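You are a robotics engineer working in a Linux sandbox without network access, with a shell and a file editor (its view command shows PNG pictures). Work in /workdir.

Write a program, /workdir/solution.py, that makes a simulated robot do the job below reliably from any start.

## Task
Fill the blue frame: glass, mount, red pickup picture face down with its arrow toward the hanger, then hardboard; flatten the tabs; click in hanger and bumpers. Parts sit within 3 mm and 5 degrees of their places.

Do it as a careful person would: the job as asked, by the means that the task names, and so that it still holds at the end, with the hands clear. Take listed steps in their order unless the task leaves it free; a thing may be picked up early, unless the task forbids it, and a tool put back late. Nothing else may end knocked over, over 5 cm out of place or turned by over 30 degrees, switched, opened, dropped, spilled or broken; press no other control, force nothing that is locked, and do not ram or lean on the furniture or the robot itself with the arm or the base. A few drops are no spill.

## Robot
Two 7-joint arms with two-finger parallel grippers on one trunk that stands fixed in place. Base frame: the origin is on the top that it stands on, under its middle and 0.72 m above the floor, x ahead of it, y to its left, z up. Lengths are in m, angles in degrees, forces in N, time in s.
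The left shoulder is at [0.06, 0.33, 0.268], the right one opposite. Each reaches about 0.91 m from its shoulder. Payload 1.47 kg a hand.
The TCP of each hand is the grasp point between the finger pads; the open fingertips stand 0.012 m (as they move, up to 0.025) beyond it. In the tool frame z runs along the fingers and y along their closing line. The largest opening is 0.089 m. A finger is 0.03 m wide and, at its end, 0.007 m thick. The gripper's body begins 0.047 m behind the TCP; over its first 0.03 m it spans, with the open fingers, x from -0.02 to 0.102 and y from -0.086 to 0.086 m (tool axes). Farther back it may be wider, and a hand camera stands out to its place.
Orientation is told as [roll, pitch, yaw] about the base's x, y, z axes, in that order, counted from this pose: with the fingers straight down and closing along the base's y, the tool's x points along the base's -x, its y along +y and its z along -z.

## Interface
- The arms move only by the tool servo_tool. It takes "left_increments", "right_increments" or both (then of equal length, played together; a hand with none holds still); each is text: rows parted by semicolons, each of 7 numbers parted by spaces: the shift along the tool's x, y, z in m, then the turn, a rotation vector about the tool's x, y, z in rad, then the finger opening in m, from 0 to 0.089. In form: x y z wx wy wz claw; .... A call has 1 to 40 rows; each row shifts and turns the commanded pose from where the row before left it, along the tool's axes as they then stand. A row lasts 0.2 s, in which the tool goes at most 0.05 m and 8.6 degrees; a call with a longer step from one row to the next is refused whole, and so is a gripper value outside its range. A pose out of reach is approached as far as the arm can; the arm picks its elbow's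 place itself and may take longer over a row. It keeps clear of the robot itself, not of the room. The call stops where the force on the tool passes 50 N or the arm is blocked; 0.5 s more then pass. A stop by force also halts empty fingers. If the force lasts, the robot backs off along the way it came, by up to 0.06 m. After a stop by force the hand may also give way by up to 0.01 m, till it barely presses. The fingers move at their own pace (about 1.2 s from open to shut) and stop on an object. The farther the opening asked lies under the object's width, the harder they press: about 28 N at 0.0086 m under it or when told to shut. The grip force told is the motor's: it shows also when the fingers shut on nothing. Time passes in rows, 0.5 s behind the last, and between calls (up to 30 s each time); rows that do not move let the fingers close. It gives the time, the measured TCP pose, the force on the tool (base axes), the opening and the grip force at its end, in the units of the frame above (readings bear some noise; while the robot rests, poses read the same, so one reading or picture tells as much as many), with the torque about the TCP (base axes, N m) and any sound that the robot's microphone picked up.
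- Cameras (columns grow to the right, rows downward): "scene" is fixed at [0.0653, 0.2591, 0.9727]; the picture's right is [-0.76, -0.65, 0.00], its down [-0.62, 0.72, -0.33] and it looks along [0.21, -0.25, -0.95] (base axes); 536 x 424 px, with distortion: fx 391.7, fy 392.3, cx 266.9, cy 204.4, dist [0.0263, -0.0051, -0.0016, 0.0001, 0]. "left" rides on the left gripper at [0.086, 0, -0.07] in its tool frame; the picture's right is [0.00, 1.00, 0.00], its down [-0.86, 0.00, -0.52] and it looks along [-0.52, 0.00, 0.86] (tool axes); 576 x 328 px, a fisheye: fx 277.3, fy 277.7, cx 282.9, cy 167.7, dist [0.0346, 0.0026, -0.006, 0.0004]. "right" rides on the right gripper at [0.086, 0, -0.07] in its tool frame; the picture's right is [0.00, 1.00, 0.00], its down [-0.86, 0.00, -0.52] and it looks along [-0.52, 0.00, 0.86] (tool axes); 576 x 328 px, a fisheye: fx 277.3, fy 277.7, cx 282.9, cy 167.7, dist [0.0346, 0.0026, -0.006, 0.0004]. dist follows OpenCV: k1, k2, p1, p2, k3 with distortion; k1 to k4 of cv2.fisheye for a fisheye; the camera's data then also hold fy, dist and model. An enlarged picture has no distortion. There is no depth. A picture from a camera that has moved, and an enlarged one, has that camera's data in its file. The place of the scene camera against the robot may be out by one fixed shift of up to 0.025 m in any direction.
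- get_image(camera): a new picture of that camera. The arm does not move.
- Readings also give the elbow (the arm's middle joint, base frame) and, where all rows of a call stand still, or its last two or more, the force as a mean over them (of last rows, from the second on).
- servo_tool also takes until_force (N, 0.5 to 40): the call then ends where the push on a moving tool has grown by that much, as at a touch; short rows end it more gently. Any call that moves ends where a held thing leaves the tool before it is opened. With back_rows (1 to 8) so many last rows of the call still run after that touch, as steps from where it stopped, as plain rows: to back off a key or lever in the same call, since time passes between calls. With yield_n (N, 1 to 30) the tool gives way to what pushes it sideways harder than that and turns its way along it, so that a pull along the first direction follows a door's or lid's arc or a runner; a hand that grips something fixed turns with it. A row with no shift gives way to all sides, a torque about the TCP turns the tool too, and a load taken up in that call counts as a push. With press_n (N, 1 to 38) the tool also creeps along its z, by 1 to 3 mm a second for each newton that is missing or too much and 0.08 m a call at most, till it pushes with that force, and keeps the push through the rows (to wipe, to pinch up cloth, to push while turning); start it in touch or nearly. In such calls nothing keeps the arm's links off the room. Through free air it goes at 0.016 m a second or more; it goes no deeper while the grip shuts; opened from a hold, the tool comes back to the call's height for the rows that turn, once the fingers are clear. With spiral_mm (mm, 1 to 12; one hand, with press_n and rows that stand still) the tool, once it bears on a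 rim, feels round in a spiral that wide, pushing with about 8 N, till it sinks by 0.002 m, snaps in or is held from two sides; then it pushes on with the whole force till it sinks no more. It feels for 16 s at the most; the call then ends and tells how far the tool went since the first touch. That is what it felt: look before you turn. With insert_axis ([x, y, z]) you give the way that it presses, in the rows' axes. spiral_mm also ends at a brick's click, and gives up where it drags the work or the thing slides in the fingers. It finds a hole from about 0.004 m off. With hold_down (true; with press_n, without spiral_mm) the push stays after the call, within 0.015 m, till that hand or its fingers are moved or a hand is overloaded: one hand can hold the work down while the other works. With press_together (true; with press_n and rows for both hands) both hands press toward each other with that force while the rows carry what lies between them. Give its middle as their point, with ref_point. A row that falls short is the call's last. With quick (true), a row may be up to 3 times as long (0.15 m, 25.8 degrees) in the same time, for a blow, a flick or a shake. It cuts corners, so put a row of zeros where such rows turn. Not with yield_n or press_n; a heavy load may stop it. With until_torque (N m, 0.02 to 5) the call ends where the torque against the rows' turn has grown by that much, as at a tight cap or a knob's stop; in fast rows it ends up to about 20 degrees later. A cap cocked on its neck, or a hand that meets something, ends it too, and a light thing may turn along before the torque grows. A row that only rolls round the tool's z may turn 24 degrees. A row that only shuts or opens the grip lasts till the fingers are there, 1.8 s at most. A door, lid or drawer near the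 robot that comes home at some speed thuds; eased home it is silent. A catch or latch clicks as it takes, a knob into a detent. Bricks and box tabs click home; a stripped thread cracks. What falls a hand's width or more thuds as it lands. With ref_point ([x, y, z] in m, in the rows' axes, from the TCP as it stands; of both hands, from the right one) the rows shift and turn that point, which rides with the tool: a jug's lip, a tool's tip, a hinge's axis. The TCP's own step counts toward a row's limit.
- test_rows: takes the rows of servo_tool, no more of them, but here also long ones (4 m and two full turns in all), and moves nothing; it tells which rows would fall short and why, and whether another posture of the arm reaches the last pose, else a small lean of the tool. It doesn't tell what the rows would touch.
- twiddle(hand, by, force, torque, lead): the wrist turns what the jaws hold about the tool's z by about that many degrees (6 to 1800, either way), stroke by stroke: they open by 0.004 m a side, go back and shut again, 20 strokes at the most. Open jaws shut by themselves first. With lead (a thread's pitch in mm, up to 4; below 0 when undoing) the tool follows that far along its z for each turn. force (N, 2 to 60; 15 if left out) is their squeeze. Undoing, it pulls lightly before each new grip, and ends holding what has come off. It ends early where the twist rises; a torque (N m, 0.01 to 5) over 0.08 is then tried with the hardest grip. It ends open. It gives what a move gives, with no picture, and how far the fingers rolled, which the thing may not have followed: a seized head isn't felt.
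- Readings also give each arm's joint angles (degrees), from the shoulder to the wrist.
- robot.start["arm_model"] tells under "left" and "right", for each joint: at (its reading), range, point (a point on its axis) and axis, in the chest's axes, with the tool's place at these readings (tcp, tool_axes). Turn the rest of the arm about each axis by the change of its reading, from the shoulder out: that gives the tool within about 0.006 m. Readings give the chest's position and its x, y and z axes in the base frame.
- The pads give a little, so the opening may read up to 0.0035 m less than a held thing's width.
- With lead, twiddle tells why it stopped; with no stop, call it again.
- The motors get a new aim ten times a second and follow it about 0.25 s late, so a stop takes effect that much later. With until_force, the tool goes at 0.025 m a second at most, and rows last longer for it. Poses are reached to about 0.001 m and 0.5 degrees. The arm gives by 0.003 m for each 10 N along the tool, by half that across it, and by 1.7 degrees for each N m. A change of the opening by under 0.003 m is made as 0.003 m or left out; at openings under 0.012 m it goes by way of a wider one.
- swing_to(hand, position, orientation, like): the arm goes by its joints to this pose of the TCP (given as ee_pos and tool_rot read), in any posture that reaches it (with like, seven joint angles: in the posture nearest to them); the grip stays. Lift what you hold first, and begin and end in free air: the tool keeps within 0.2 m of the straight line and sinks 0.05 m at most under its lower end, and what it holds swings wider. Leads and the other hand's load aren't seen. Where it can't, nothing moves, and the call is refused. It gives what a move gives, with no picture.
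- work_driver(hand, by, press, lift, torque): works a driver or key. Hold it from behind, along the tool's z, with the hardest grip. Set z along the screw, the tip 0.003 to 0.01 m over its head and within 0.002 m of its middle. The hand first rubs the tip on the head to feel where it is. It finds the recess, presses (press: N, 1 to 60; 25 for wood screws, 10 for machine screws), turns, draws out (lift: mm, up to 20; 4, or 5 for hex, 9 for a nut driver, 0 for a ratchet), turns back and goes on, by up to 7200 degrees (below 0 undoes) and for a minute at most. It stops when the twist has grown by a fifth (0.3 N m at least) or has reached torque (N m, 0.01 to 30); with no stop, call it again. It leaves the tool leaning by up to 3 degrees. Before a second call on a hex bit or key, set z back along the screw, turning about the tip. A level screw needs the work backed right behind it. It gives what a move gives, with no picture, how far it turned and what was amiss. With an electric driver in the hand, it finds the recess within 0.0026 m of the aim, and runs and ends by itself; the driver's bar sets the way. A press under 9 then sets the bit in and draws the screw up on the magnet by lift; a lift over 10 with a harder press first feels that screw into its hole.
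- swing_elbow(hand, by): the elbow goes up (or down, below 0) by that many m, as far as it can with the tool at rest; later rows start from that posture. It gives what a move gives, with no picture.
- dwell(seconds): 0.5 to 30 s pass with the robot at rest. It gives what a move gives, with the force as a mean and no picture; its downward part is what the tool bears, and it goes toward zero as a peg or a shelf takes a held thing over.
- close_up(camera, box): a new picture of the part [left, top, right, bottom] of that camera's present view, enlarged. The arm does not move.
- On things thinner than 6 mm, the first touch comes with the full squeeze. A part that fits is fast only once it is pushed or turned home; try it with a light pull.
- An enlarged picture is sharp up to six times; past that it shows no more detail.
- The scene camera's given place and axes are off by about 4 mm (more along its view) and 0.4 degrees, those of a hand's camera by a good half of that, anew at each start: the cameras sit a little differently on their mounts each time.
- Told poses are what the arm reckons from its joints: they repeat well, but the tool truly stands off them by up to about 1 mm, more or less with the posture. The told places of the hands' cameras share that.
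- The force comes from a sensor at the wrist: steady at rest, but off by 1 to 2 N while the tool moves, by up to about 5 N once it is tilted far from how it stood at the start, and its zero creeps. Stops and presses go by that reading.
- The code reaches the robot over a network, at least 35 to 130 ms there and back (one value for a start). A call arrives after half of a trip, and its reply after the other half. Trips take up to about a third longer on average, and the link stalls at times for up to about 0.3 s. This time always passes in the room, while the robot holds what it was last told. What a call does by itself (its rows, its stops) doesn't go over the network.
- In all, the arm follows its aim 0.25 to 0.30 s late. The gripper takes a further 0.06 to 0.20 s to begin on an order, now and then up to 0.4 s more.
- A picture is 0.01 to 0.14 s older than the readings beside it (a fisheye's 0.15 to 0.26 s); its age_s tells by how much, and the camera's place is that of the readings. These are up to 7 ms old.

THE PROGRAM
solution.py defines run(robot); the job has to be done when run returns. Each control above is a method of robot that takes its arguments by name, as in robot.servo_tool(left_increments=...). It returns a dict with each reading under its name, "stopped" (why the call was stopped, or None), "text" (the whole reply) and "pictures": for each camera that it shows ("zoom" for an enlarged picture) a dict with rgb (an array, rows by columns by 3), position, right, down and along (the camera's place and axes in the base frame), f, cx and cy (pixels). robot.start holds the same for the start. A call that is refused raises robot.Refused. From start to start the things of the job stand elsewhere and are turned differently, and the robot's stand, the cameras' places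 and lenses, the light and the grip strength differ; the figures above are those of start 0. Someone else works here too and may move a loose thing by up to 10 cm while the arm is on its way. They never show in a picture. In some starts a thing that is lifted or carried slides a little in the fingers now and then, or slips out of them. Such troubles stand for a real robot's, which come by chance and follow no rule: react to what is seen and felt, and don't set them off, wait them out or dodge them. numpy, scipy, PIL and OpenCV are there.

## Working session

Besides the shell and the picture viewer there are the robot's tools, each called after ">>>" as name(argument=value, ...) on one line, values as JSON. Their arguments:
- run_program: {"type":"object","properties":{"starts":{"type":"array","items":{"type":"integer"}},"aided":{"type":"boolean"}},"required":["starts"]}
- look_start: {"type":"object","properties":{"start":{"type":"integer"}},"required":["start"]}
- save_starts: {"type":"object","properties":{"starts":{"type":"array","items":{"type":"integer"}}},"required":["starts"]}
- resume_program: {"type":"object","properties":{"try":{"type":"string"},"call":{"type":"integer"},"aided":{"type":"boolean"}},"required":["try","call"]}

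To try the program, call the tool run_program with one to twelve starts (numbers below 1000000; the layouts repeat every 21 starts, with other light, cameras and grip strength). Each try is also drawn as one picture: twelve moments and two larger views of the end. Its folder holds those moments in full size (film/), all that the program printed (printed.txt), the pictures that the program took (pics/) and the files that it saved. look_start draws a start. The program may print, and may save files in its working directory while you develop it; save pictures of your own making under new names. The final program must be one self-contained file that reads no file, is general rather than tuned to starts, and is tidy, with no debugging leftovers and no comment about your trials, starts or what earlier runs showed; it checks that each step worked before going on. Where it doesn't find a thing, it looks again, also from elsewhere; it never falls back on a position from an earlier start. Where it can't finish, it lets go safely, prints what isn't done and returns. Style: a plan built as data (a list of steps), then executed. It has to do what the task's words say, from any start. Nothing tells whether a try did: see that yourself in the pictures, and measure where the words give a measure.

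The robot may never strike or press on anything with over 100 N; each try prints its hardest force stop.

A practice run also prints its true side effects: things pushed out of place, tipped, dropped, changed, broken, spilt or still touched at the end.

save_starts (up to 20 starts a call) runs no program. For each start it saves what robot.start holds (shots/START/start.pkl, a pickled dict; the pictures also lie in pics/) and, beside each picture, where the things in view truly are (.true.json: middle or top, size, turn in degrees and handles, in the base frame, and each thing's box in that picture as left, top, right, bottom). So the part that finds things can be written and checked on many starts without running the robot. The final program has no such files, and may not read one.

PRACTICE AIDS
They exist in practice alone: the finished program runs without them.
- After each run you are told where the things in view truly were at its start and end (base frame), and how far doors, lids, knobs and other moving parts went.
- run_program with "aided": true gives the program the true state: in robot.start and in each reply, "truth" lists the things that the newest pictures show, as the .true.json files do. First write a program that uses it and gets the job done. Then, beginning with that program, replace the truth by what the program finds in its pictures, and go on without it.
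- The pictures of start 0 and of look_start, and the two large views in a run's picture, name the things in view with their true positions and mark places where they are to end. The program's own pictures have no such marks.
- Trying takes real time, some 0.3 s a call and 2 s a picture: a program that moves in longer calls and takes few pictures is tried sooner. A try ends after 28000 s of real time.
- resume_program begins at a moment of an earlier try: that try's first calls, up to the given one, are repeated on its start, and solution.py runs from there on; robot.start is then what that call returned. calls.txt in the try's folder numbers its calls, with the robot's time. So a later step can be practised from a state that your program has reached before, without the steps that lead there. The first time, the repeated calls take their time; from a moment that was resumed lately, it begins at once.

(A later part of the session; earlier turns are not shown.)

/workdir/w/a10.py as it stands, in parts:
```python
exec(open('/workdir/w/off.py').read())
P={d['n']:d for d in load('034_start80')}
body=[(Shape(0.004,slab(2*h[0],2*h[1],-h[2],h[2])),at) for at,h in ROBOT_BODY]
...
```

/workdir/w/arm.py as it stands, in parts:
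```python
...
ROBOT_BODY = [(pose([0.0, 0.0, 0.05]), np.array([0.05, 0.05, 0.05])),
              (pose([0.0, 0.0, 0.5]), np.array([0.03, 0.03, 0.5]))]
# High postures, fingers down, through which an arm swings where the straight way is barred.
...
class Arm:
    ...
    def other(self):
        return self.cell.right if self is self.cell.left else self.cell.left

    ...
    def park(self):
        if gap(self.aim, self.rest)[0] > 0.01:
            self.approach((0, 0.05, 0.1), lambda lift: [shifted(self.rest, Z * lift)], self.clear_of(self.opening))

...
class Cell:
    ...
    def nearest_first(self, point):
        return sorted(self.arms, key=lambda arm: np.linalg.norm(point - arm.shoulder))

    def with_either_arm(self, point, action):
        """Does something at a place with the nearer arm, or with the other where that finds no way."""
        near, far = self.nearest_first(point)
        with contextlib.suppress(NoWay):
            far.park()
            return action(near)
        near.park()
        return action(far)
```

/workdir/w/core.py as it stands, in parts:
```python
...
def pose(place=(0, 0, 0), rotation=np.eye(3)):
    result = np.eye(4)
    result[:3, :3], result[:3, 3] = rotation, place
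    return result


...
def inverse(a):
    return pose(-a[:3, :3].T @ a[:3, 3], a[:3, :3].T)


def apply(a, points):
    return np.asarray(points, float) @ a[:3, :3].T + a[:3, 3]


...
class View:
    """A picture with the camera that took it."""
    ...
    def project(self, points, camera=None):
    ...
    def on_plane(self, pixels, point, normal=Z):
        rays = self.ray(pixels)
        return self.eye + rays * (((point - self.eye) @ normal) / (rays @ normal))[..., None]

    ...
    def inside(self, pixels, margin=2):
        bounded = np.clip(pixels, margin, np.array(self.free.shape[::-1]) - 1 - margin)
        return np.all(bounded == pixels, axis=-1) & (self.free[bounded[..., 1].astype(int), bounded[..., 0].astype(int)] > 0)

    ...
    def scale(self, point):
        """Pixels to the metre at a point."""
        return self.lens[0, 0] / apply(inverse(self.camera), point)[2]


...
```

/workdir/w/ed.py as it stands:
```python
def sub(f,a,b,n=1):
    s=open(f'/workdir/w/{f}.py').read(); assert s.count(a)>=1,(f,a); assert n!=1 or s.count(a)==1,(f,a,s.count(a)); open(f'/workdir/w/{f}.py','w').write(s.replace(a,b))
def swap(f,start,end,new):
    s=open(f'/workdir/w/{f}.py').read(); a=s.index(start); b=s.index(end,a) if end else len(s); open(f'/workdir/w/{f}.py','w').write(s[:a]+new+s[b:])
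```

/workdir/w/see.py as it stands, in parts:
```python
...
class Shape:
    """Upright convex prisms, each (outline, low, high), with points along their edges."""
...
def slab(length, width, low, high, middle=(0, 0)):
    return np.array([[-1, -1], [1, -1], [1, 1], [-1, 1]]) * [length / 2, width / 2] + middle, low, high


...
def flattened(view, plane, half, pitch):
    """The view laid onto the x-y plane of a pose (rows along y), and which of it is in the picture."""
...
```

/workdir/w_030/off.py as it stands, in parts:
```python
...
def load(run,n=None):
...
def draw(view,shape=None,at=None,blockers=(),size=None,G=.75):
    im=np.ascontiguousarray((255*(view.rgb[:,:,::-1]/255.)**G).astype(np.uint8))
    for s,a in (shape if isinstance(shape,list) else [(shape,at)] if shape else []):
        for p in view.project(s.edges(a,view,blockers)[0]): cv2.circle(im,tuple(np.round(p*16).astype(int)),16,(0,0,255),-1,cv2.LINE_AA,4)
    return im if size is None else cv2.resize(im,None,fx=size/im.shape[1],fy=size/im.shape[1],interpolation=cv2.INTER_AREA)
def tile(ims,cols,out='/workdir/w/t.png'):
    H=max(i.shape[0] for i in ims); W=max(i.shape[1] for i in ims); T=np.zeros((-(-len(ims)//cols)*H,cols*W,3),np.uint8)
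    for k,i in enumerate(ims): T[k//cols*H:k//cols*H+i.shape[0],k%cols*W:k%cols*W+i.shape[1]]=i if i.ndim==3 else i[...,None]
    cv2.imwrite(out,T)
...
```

View /workdir/w/t.png

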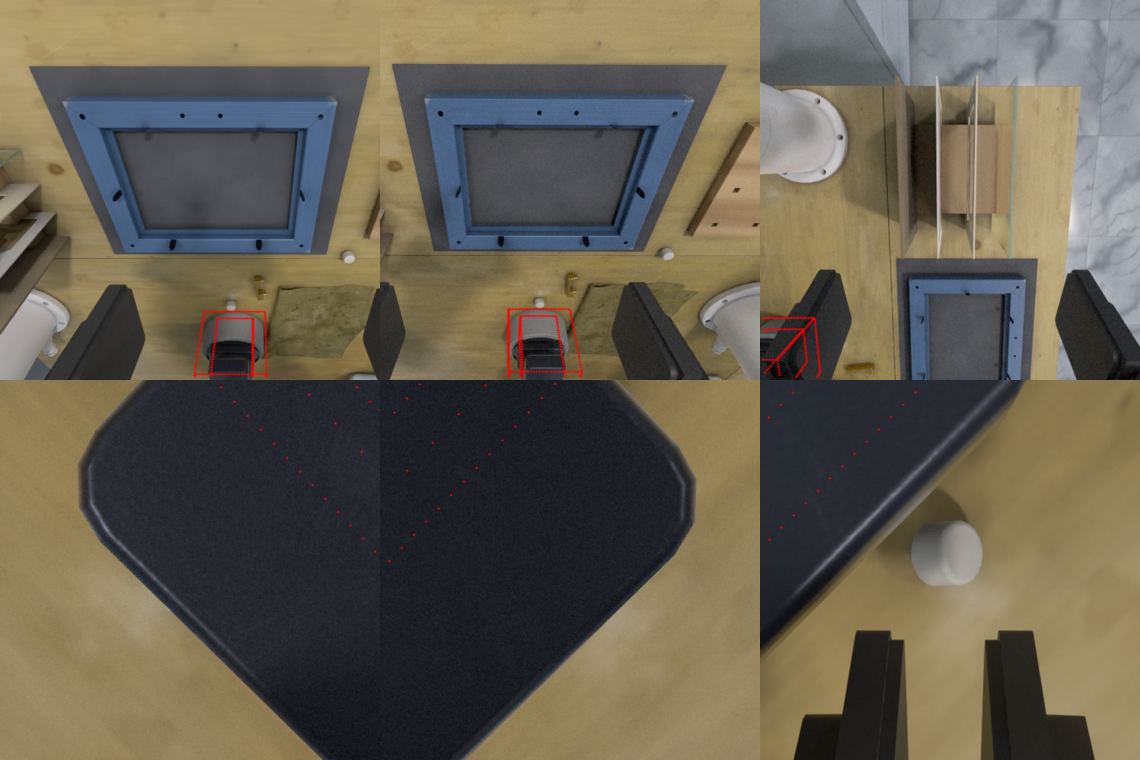

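```bash
cd /workdir && cat > w/a11.py <<'E'
exec(open('/workdir/w/off.py').read())
p=np.array([0.02,0,0.11]); r=0.12; ims=[]
body=[(Shape(0.008,slab(2*h[0],2*h[1],-h[2],h[2])),at) for at,h in ROBOT_BODY]
seen=[]
for run in ('034_start80','034_start66','034_start52'):
  for d in load(run):
    v=View(d['pic']); px=v.project(p)
    if not v.inside(px,40) or apply(inverse(v.camera),p)[2]<0.12: continue
    if any(np.linalg.norm(v.eye-e)<0.08 for e in seen): continue
    seen.append(v.eye); print(run,d['n'],v.eye*1000)
    h=max(8,r*v.scale(p)); M=np.array([[140/h,0,140-140/h*px[0]],[0,140/h,140-140/h*px[1]]])
    im=cv2.warpAffine(draw(v,body,G=.5),M,(280,280),flags=cv2.INTER_CUBIC); cv2.putText(im,str(d['n']),(3,12),0,0.45,(0,255,255),1); ims.append(im)
tile(ims[:12],4); print(len(ims))
E
python w/a11.py
```

```text
034_start80 3 [121.1 284.9 968.1]
034_start66 3 [ 87.2  82.5 995.2]
034_start52 3 [-102.3  203.8  985.4]
3
```

View /workdir/w/t.png

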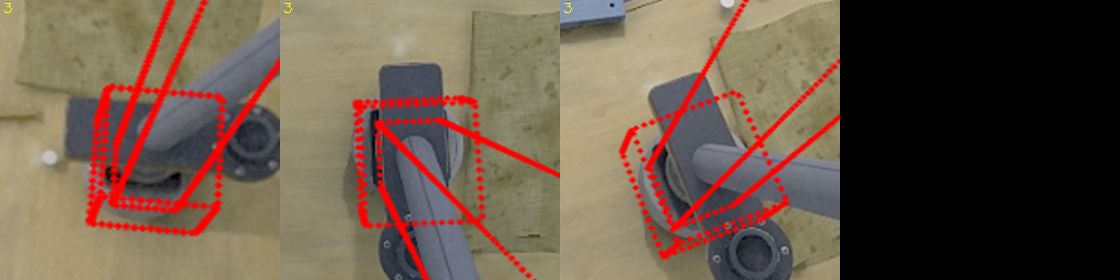

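```bash
cd /workdir && cat > w/a12.py <<'E'
exec(open('/workdir/w/off.py').read())
P={d['n']:d for d in load('034_start80')}
for n in (359,365,377,403,409):
    v=View(P[n]['pic']); dark=(cv2.GaussianBlur(v.rgb[...,0].astype(float),(0,0),2)<cv2.GaussianBlur(v.rgb[...,2].astype(float),(0,0),2)+5).astype(np.uint8)
    c=max(cv2.findContours(dark,0,1)[0],key=cv2.contourArea)[:,0]; c=c[np.all((c>4)&(c<571),1)]
    print(n,v.eye*1000)
    for z in (0.1,0.12,0.13,0.14,0.15,0.16):
        p=v.on_plane(c.astype(float),np.array([0,0,z]))*1000
        print('   z',z,'xmax %.1f'%np.percentile(p[:,0],80),'y %.1f %.1f'%(p[:,1].min(),p[:,1].max()))
for run in ('034_start80','034_start66','034_start52'):
    d=load(run,[3])[0]; v=View(d['pic'])
    tile([cv2.resize(flattened(v,pose([0,0,z]),(0.13,0.07),0.0005)[0][:,:,::-1].astype(np.uint8),None,fx=.7,fy=.7) for z in (0.13,)],1,f'/workdir/w/t{run[-2:]}.png')
tile([cv2.imread(f'/workdir/w/t{k}.png') for k in (80,66,52)],3)
E
python w/a12.py
```

```text
359 [ 61.6 -17.8 196.7]
   z 0.1 xmax 75.8 y -24.7 17.8
   z 0.12 xmax 72.9 y -23.2 10.4
   z 0.13 xmax 71.4 y -22.5 6.7
   z 0.14 xmax 69.9 y -21.8 3.1
   z 0.15 xmax 68.5 y -21.1 -0.6
   z 0.16 xmax 67.0 y -20.4 -4.3
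365 [ 59.8  18.4 196.3]
   z 0.1 xmax 76.2 y -15.0 25.3
   z 0.12 xmax 72.8 y -8.1 23.9
   z 0.13 xmax 71.1 y -4.6 23.1
   z 0.14 xmax 69.4 y -1.1 22.4
   z 0.15 xmax 67.7 y 2.3 21.7
   z 0.16 xmax 66.0 y 5.8 21.0
377 [ 78.5   5.9 179.5]
   z 0.1 xmax 73.3 y -15.6 22.2
   z 0.12 xmax 74.6 y -10.2 18.1
   z 0.13 xmax 75.2 y -7.5 16.1
   z 0.14 xmax 75.9 y -4.8 14.0
   z 0.15 xmax 76.6 y -2.1 12.0
   z 0.16 xmax 77.2 y 0.6 9.9
403 [ 64.3 -14.7 196. ]
   z 0.1 xmax 75.8 y -24.6 25.3
   z 0.12 xmax 73.4 y -22.5 17.0
   z 0.13 xmax 72.2 y -21.5 12.8
   z 0.14 xmax 71.0 y -20.5 8.6
   z 0.15 xmax 69.8 y -19.4 4.5
   z 0.16 xmax 68.6 y -18.4 0.3
409 [ 62.5  20.9 196.3]
   z 0.1 xmax 76.2 y -15.5 24.9
   z 0.12 xmax 73.4 y -8.0 24.1
   z 0.13 xmax 72.0 y -4.2 23.6
   z 0.14 xmax 70.5 y -0.4 23.2
   z 0.15 xmax 69.1 y 3.4 22.8
   z 0.16 xmax 67.7 y 7.2 22.4
```

View /workdir/w/t.png

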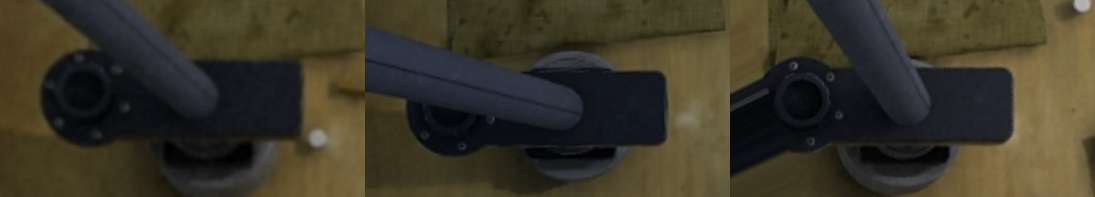

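```bash
cd /workdir && F() { sed 's/ q \[[^]]*\]//' | sed -E 's/ +/ /g' | cut -c1-${1:-165}; }; echo 52; sed -n '/^STEP 13/,/^STEP 15/p' runs/034_start52/log.txt | grep -v -E '^#' | F 200; echo 83; sed -n '/^STEP 7/,/^STEP 8/p' runs/034_start83/log.txt | F | sed -n '8,60p'
```

```text
52
STEP 13 click in the bumper 3 call 478 t 744.4
FOUND bumper 0 [ 375.71 -327.04 5.95] 0 {0: 34, 90: 8, 180: 27}
HOVER right bumper 34 [-0.02 0.09 0. 0. 0. 0. ]
DOWN [-0.22 0.16 -0.51 0. 0.1 -0.2 ]
WIDTH 13.700000000000001
TROUBLE the right arm was stopped: stopped (right hand): the held thing left the tool; the commanded pose is now the measured one call 493 ['click_in', 'insert', 'see_frame', 'look', 'approach', 'trav
LOST bumper
SPOTS bumper [([423, -175, 0], 0.74), ([419, -261, 0], 0.55), ([227, -239, 0], 0.44), ([289, -179, 0], 0.38)]
SPOTS hanger [([15, -145, 0], 0.05), ([95, -173, 0], 0.04)]
FOUND bumper 0 [ 420.79 -175.81 6.27] 0 {0: 34, 90: 10, 180: 28}
HOVER right bumper 36 [-0.3 0.23 0. 0. 0. 0. ]
DOWN [-0.4 -0.32 -0.29 -0. 0.2 0.2 ]
WIDTH 13.700000000000001
HELD bumper 0.36 23 [ 0.74 -0. 0. 0. -0. 0. ]
HOLE [ 0.44 0.52 -0. ]
HELD bumper 0.45 23 [ 0.36 -0. -0. 0. -0. -0. ]
LEVEL 1.4
PEG [ 0.28 -0.06] 4.7 4.7 sight 41
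TOP 0.5
PRESS 25 [ -3.1 -10.2 23.2] 1
STEP 14 click in the bumper 4 call 550 t 861.6
FOUND bumper 180 [ 418.18 -260.47 9.5 ] 0 {0: 35, 90: 13, 180: 40}
HOVER right bumper 43 [-0.48 0.37 0. 0. 0. 0. ]
DOWN [-0.8 0.39 -0.36 0. 0. 0.2 ]
WIDTH 4.3
HELD bumper 0.38 7 [ 0.44 0. 0. -0. 0. -0. ]
HOVER left bumper 24 [ 0.34 -0.78 -0. -0. -0. -0. ]
DOWN [ 0.63 0.6 -0.52 -0. 0.17 -0.18]
WIDTH 13.700000000000001
TROUBLE the left arm was stopped: stopped (left hand): the held thing left the tool; the commanded pose is now the measured one call 578 ['click_in', 'insert', 'see_frame', 'look', 'approach', 'travel
LOST bumper
SPOTS bumper [([290, 42, 20], 0.69), ([227, -239, 0], 0.46), ([162, -487, 0], 0.33)]
SPOTS hanger [([13, -145, 0], 0.05), ([95, -172, 0], 0.04)]
FOUND bumper 90 [285.49 44.13 23.91] 74 {0: 16, 90: 27, 180: 15}
HOVER left bumper 38 [-0.06 0. 0.42 0. -0.41 -0. ]
DOWN [ 0.24 -0.28 -0.16 -0. 0.1 0.12]
WIDTH 4.3
HELD bumper 0.53 9 [ 0.43 0. -0. -0. 0. 0. ]
HOVER right bumper 34 [ 0.1 0.42 -0. 0. 0. 0. ]
DOWN [ 0.35 -0.61 -0.72 0. 0.17 -0.16]
WIDTH 13.700000000000001
HELD bumper 0.48 21 [-0.35 0. 0. 0. -0. -0. ]
HOLE [-0.52 0.07 -0. ]
HELD bumper 0.5 22 [-0.66 0. -0. -0. 0. -0. ]
LEVEL -0.1
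PEG [-0.27 0.53] 4.6 4.6 sight 42
TOP 1.0
PRESS 25 [-7.7 -6.8 24.7] 1
STEP 15 take the hands away call 651 t 1037.8
83
#117 218 se l [255.8 285.1 189.9] [ 0 0 90] F [ 0.2 0.4 -0.7] w 1.3 
#118 220 se l [255.8 94.1 189.3] [ 0 0 90] F [ 0.5 0.6 -0.7] w 1.3 
#119 225 sw l [338.5 25.6 230.2] [ 15 0 -80] F [ 0.2 0.3 -0.8] w 1.3 
#121 226 se l [338.1 25.6 189.9] [ 15 0 -80] F [ 0.2 0.8 -0.4] w 1.3 
#123 229 sw r [433.6 41.2 298. ] [ 0 -5 -170] F [ 0.2 -0.1 -0.3] w 88.8 
#124 pic right [156, 4, 405, 253] lay in the picture
INHAND picture 0.61 [ 0.07 0.07 -4.96 -0. 0.01 0.1 ] [ 0.06 -1.54 -0. -0. -0. 0. ]
#125 230 se l [339.2 25.3 194.9] [ 15 0 -80] F [ 0.2 0.5 -0.2] w 1.3 
#126 231 se l [344.6 25.8 165.5] [ 15 0 -80] F [ 0. 0.4 -0.3] w 1.3 
#127 232 se l [344.4 27.3 165.4] [ 15 0 -80] F [ 0.1 0.5 -0.3] w 1.3 
#128 234 se l [344.1 27. 153.6] [ 15 0 -80] F [0.1 0.4 0.2] w 1.3 {'until_force': 2} TOUCH 
STAND picture (1, 15, 0) True 3.7452698832813325
#129 235 se l [344.2 24.9 166.4] [ 15 0 -80] F [ 0.2 0.7 -0.7] w 1.3 
#130 238 se l [344. 24.9 153.5] [ 15 0 -80] F [0. 0.6 0.3] w 1.3 {'until_force': 2} TOUCH 
STAND picture (1, 15, 0) True 3.6452698832813435
#131 238 se l [344.3 27.9 166.6] [ 15 0 -80] F [ 0. 0.5 -0.2] w 1.3 
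#132 239 se l [343.1 28.2 166.2] [ 15 0 -80] F [ 0.2 0.7 -0.5] w 1.3 
#133 240 se l [344.3 27.8 166.2] [ 15 0 -80] F [ 0.1 0.6 -0.7] w 1.3 
#134 241 se l [344.1 27.8 166. ] [ 15 0 -80] F [ 0.1 0.6 -0.7] w 1.3 
#135 243 se l [343.5 27.9 155.9] [ 15 0 -80] F [0. 0.4 0.1] w 1.3 {'until_force': 2} TOUCH 
STAND picture (1, 15, 0) True 6.045269883281357
#136 244 se l [342.8 25.8 166.3] [ 15 0 -79] F [ 0.4 0.3 -0.6] w 1.3 
#137 244 se l [341.8 26.2 166.3] [ 15 0 -79] F [ 0.2 0.4 -0.7] w 1.3 
#138 245 se l [341.9 26.2 166.4] [ 15 0 -79] F [ 0.2 0.4 -0.7] w 1.3 
#139 248 se l [342.6 25.5 150. ] [ 15 0 -79] F [0.2 0.5 0.2] w 1.3 {'until_force': 2} TOUCH 
STAND picture (1, 15, 0) True 0.14526988328134038
#140 250 se l [346.6 26.6 150.8] [ 15 0 -79] F [-1.1 1.3 1. ] w 1.3 
#141 251 se l [346.6 26.8 150.6] [ 15 0 -79] F [ 0. 0.5 -0.4] w 27.9 
#142 255 se l [268.2 13.4 52. ] [ 1 0 -80] F [-4.5 0.7 4.2] w 28.8 
#143 256 se l [259.8 12.1 50.3] [ 0 0 -80] F [ 0.4 0.4 -0.1] w 28.3 stopped in row 5 (left hand): the held thing left the tool; the commanded pose is now the measure
TROUBLE the left hand did not get through: stopped in row 5 (left hand): the held thing left the tool; the commanded pose is now the measured one call 143 ['lay_shee
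#144 258 se l [259.4 12.6 90.3] [ 0 0 -80] F [ 0.3 0.5 -0.5] w 28.3 
#145 260 se r [436.2 43.7 337.5] [ 0 -5 -170] F [ 0.1 -0.1 -0.1] w 88.8 
#146 262 sw r [ 429.7 -380.3 330.1] [ 0 0 180] F [ 0.2 0.2 -0.4] w 88.8 
#147 264 sw l [277.3 21.8 224.3] [ 0 20 180] F [ 0.4 0.7 -0.3] w 28.3 
#148 pic left [136, 0, 425, 288] lay in the picture
#149 266 se l [277.5 21.8 224.5] [ 0 20 -180] F [ 0.1 0.3 -0.4] w 0.0 
#150 269 sw l [238.3 6.1 74.3] [ 0 0 100] F [ 0.3 0.6 -0.1] w 0.0 
#152 270 se l [238.8 6.5 58.2] [ 0 0 100] F [0.3 0.6 0.1] w 0.0 
#153 272 se l [238.8 6.6 44.2] [ 0 0 100] F [0.1 1. 0.6] w 0.0 {'until_force': 2.5} TOUCH 
#154 273 se l [238.1 6.3 74.6] [ 0 0 100] F [ 0.5 0.5 -0.4] w 0.0 
#155 274 se l [265.9 11.6 59. ] [ 0 0 101] F [ 0.1 0.7 -0.3] w 0.0 
#156 276 se l [265.9 11.4 44.4] [ 0 0 101] F [ 0.2 0.4 -0.2] w 0.0 {'until_force': 2.5} TOUCH 
RISE picture 4.9
#157 278 se l [269.6 11.3 38.6] [ 0 0 100] F [-2.8 1.3 5.6] w 0.0 {'press_n': 5, 'insert_axis': [-0.0017453283658983088, -0.001745325707611866, 0.9999969538288952]} 
#158 279 se l [270.5 12.3 51.7] [ 0 0 100] F [0.3 0.4 0.1] w 0.0 
#159 280 se l [266.4 11.7 59. ] [ 0 0 101] F [0.2 0.8 0.1] w 0.0 
#160 283 se l [266.3 11.1 38.8] [ 0 0 101] F [0.1 0.4 0.3] w 0.0 {'until_force': 2.5} TOUCH 
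RISE picture -0.7
#161 284 se l [265.6 12.1 75.5] [ 0 0 100] F [-0.1 1. 0.1] w 0.0 
STEP 8 lay in the hardboard call 161 t 284.4
```

```bash
cd /workdir && F() { sed 's/ q \[[^]]*\]//' | sed -E 's/ +/ /g' | cut -c1-${1:-165}; }; echo 51;  sed -n '/^STEP 8/,/^STEP 9/p' runs/034_start51/log.txt | grep -v -E '^#' | F 200;  sed -n '/^STEP 13/,/^STEP 14/p' runs/034_start51/log.txt | grep -v -E '^#' | F 200; echo 49; sed -n '/^STEP 5/,/^STEP 6/p' runs/034_start49/log.txt | tail -22 | F; grep -h -E 'STAND|RISE' runs/034_start*/log.txt | awk '{printf "%s ", $0; if ($1=="RISE") print ""}' | sed -E 's/\([^)]*\)//g; s/([0-9]\.[0-9])[0-9]+/\1/g; s/STAND [a-z]+ //g; s/ +/ /g' | cut -c1-150
```

```text
51
STEP 8 lay in the hardboard call 152 t 259.6
RACKED hardboard 0.4743193203630931 [-0. -2.96 0. 0. 0. 0. ]
INHAND hardboard 0.7 [-0.28 0.12 -0.74 -0.1 0.02 -0. ] [ 0.07 -0.73 -0. -0. -0. 0.1 ]
STAND hardboard (1, 30, 30) True 9.180743222090587
STAND hardboard (1, 30, 30) True 8.980743222090581
STAND hardboard (1, 30, 30) True 8.380743222090592
STAND hardboard (1, 30, 30) True 4.180743222090583
STAND hardboard (1, 30, 30) True 9.880743222090594
STAND hardboard (1, 30, 30) True 9.180743222090587
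TROUBLE the hardboard does not come to stand in the recess call 186 ['lay_sheet', 'tip_in']
INHAND hardboard 0.75 [ 0.39 0.1 -5.87 -0. -0.04 0.05] [-0.17 0.33 0. 0. 0. -0.01]
STAND hardboard (1, 30, 30) True -0.2469003114929924
RISE hardboard -1.1
STEP 9 flatten the tabs call 210 t 336.7
STEP 13 click in the bumper 3 call 476 t 714.6
FOUND bumper 0 [ 396.54 -227.15 6.24] 0 {0: 36, 90: 14, 180: 31}
HOVER right bumper 35 [-0.04 -0.07 0. 0. 0. 0. ]
DOWN [-0.19 0.02 0.38 0.1 -0. -0.2 ]
WIDTH 0.0
TROUBLE the fingers did not close on the bumper call 490 ['click_in', 'fetch_part', 'pick_part', 'with_either_arm', '<lambda>', 'take']
SPOTS bumper [([231, -96, 0], 0.78), ([409, -299, 0], 0.57), ([228, -238, 0], 0.44), ([231, -184, 0], 0.3)]
SPOTS hanger [([311, 178, 0], 0.06), ([16, -143, 0], 0.04)]
FOUND bumper 0 [231.63 -98.15 8.06] 0 {0: 39, 90: 14, 180: 33}
HOVER right bumper 39 [0.38 0.12 0. 0. 0. 0. ]
DOWN [-0.29 0.13 -0. -0.1 -0. 0.2 ]
WIDTH 13.6
HELD bumper 0.53 25 [ 0.42 -0. 0. -0. -0. 0. ]
HOLE [-0.07 -0.07 0. ]
HELD bumper 0.56 29 [0.19 0. 0. 0. 0. 0. ]
LEVEL -0.3
PEG [0.17 0.21] 4.4 4.4 sight 42
TOP 1.1
PRESS 25 [-7. -5.9 23.7] 1
STEP 14 click in the bumper 4 call 547 t 831.2
49
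#72 130 se l [254.8 30.3 128.2] [30 0 92] F [ 1.3 0.2 -1.2] w 28.0 
#73 133 se l [313.2 33.3 55.4] [30 0 92] F [ 1.2 0.3 -1.9] w 28.0 
#74 135 se l [325.4 33.7 55.9] [30 0 92] F [ 0.5 0.3 -1. ] w 28.0 
#75 136 se l [324.5 33.8 106.5] [30 0 92] F [ 0.2 0.2 -1.2] w 28.0 
#76 139 sw l [430.4 378.2 329.4] [ 0 0 180] F [ 0.1 0. -0.3] w 28.0 
#77 141 se r [138.2 43.6 292.5] [ 0 -5 -13] F [ 0.2 -0.3 -0.2] w 0.0 
TROUBLE the right hand finds no free way call 77 ['lay_sheet', 'with_either_arm', '<lambda>', 'bed_sheet', 'approach']
#78 143 se r [134. 44.7 332. ] [ 0 -5 -13] F [-0.1 -0.2 -0.2] w 0.0 
#79 145 se r [224.9 -86.7 562.1] [ 0 -5 -13] F [-0.2 -0.2 -0.2] w 0.0 
#80 148 sw r [ 429.7 -379.9 329.7] [ 0 0 -180] F [ 0. -0.1 -0.3] w 0.0 
#81 152 sw l [212.8 29.9 225.6] [ 0 20 -180] F [-0.2 0.1 0.1] w 28.0 
#82 pic left [142, 0, 428, 286] lay in the glass
#83 153 se l [213. 30.3 224.4] [ 0 20 -180] F [0. 0.2 0.6] w 0.0 
#84 155 sw l [333. 33.9 75. ] [ 0 0 -88] F [ 0.1 0.5 -0.1] w 0.0 
#86 156 se l [332.4 34.1 58.9] [ 0 0 -88] F [0.2 0.3 0. ] w 0.0 
#87 159 se l [332.3 33.7 44.6] [ 0 0 -88] F [-0.2 0.6 1.8] w 0.0 {'until_force': 2.5} TOUCH 
#88 160 se l [332.3 34.5 75.2] [ 0 0 -88] F [ 0.2 0.1 -0.5] w 0.0 
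#89 160 se l [304.4 33. 58.8] [ 0 0 -88] F [ 0. -0.1 -0.5] w 0.0 
#90 164 se l [304.6 32.9 36.7] [ 0 0 -88] F [ 0.1 -0.3 0.1] w 0.0 {'until_force': 2.5} TOUCH 
RISE glass -0.4
#91 165 se l [303.8 32.4 74.8] [ 0 0 -88] F [ 0.2 -0.1 -0.3] w 0.0 
STEP 6 lay in the mount call 91 t 164.7
 True 0.7 RISE glass -0.5 
 True -0.6 RISE mount -0.4 
 True -0.6 RISE picture -0.3 
 True 0.4 RISE hardboard -0.7 
 True -0.0 RISE glass -0.4 
 True -0.7 RISE mount -0.4 
 True 0.2 RISE picture -0.7 
 True -0.1 RISE hardboard -0.7 
 True 0.7 RISE glass -0.6 
 True -0.5 RISE mount -0.4 
 True 0.5 RISE picture -0.7 
 True 9.1 True 8.9 True 8.3 True 4.1 True 9.8 True 9.1 True -0.2 RISE hardboard -1.1 
 True 0.4 RISE glass -0.3 
 True -0.6 RISE mount -0.5 
 True -0.4 RISE picture -0.6 
 True -0.0 RISE hardboard -0.9 
 True 1.7 RISE glass -0.3 
 True 0.3 RISE mount -0.3 
 True 0.1 RISE picture 5.1 
RISE picture -0.7 
 True 1.0 RISE hardboard -0.6 
 True 0.6 RISE glass -0.4 
 True 8.5 True 9.0 True 0.9 RISE mount -0.6 
 True -0.1 RISE picture -0.6 
 True -0.2 RISE hardboard -0.8 
 True 0.5 RISE glass -0.5 
 True 6.1 True 7.0 True 6.3 True -0.3 RISE mount -0.3 
 True 0.3 RISE picture -0.6 
 True 0.2 RISE hardboard -0.8 
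 True -0.6 RISE glass -0.7 
 True -1.0 RISE mount -0.6 
 True 4.2 True -0.8 RISE picture -0.4 
 True -0.7 RISE hardboard -0.6 
 True 0.1 RISE glass -0.3 
 True -1.2 RISE mount -0.5 
 True -0.6 RISE picture -0.8 
 True -0.3 RISE hardboard -0.8 
 True 0.2 RISE glass -0.6 
 True -0.5 RISE mount -0.6 
 True -0.7 RISE picture -0.9 
 True -0.1 RISE hardboard -0.9 
 True -0.9 RISE glass -0.3 
 True -1.3 RISE mount -0.6 
 True 0.7 RISE picture -0.3 
 True 0.3 RISE hardboard -0.7 
 True 1.9 RISE glass -0.7 
 True -0.3 RISE mount -0.5 
 True 3.7 True 3.6 True 6.0 True 0.1 RISE picture 4.9 
RISE picture -0.7 
 True 0.3 RISE hardboard -0.8 
```

```bash
cd /workdir && rm -rf w_034 && cp -r w w_034 && cat w/ed.py && cat > w/p1.py <<'E'
exec(open('/workdir/w/ed.py').read())
# post's plate
sub('arm','''              (pose([0.0, 0.0, 0.5]),''','''              (pose([-0.02, 0.0, 0.1]), np.array([0.095, 0.026, 0.011])),
              (pose([0.0, 0.0, 0.5]),''')
swap('arm','''        near, far = self.nearest_first(point)
        with contextlib''','''        return action(far)''','''        near, far = self.nearest_first(point)
        for arm in (near, far):
            with contextlib.suppress(NoWay):
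                arm.other.park()
                return action(arm)
        far.park()
        return action(near)''')
E
tail -c 300 w/arm.py | cat -A | tail -4
```

```text
def sub(f,a,b,n=1):
    s=open(f'/workdir/w/{f}.py').read(); assert s.count(a)>=1,(f,a); assert n!=1 or s.count(a)==1,(f,a,s.count(a)); open(f'/workdir/w/{f}.py','w').write(s.replace(a,b))
def swap(f,start,end,new):
    s=open(f'/workdir/w/{f}.py').read(); a=s.index(start); b=s.index(end,a) if end else len(s); open(f'/workdir/w/{f}.py','w').write(s[:a]+new+s[b:])
            far.park()$
            return action(near)$
        near.park()$
        return action(far)$
```

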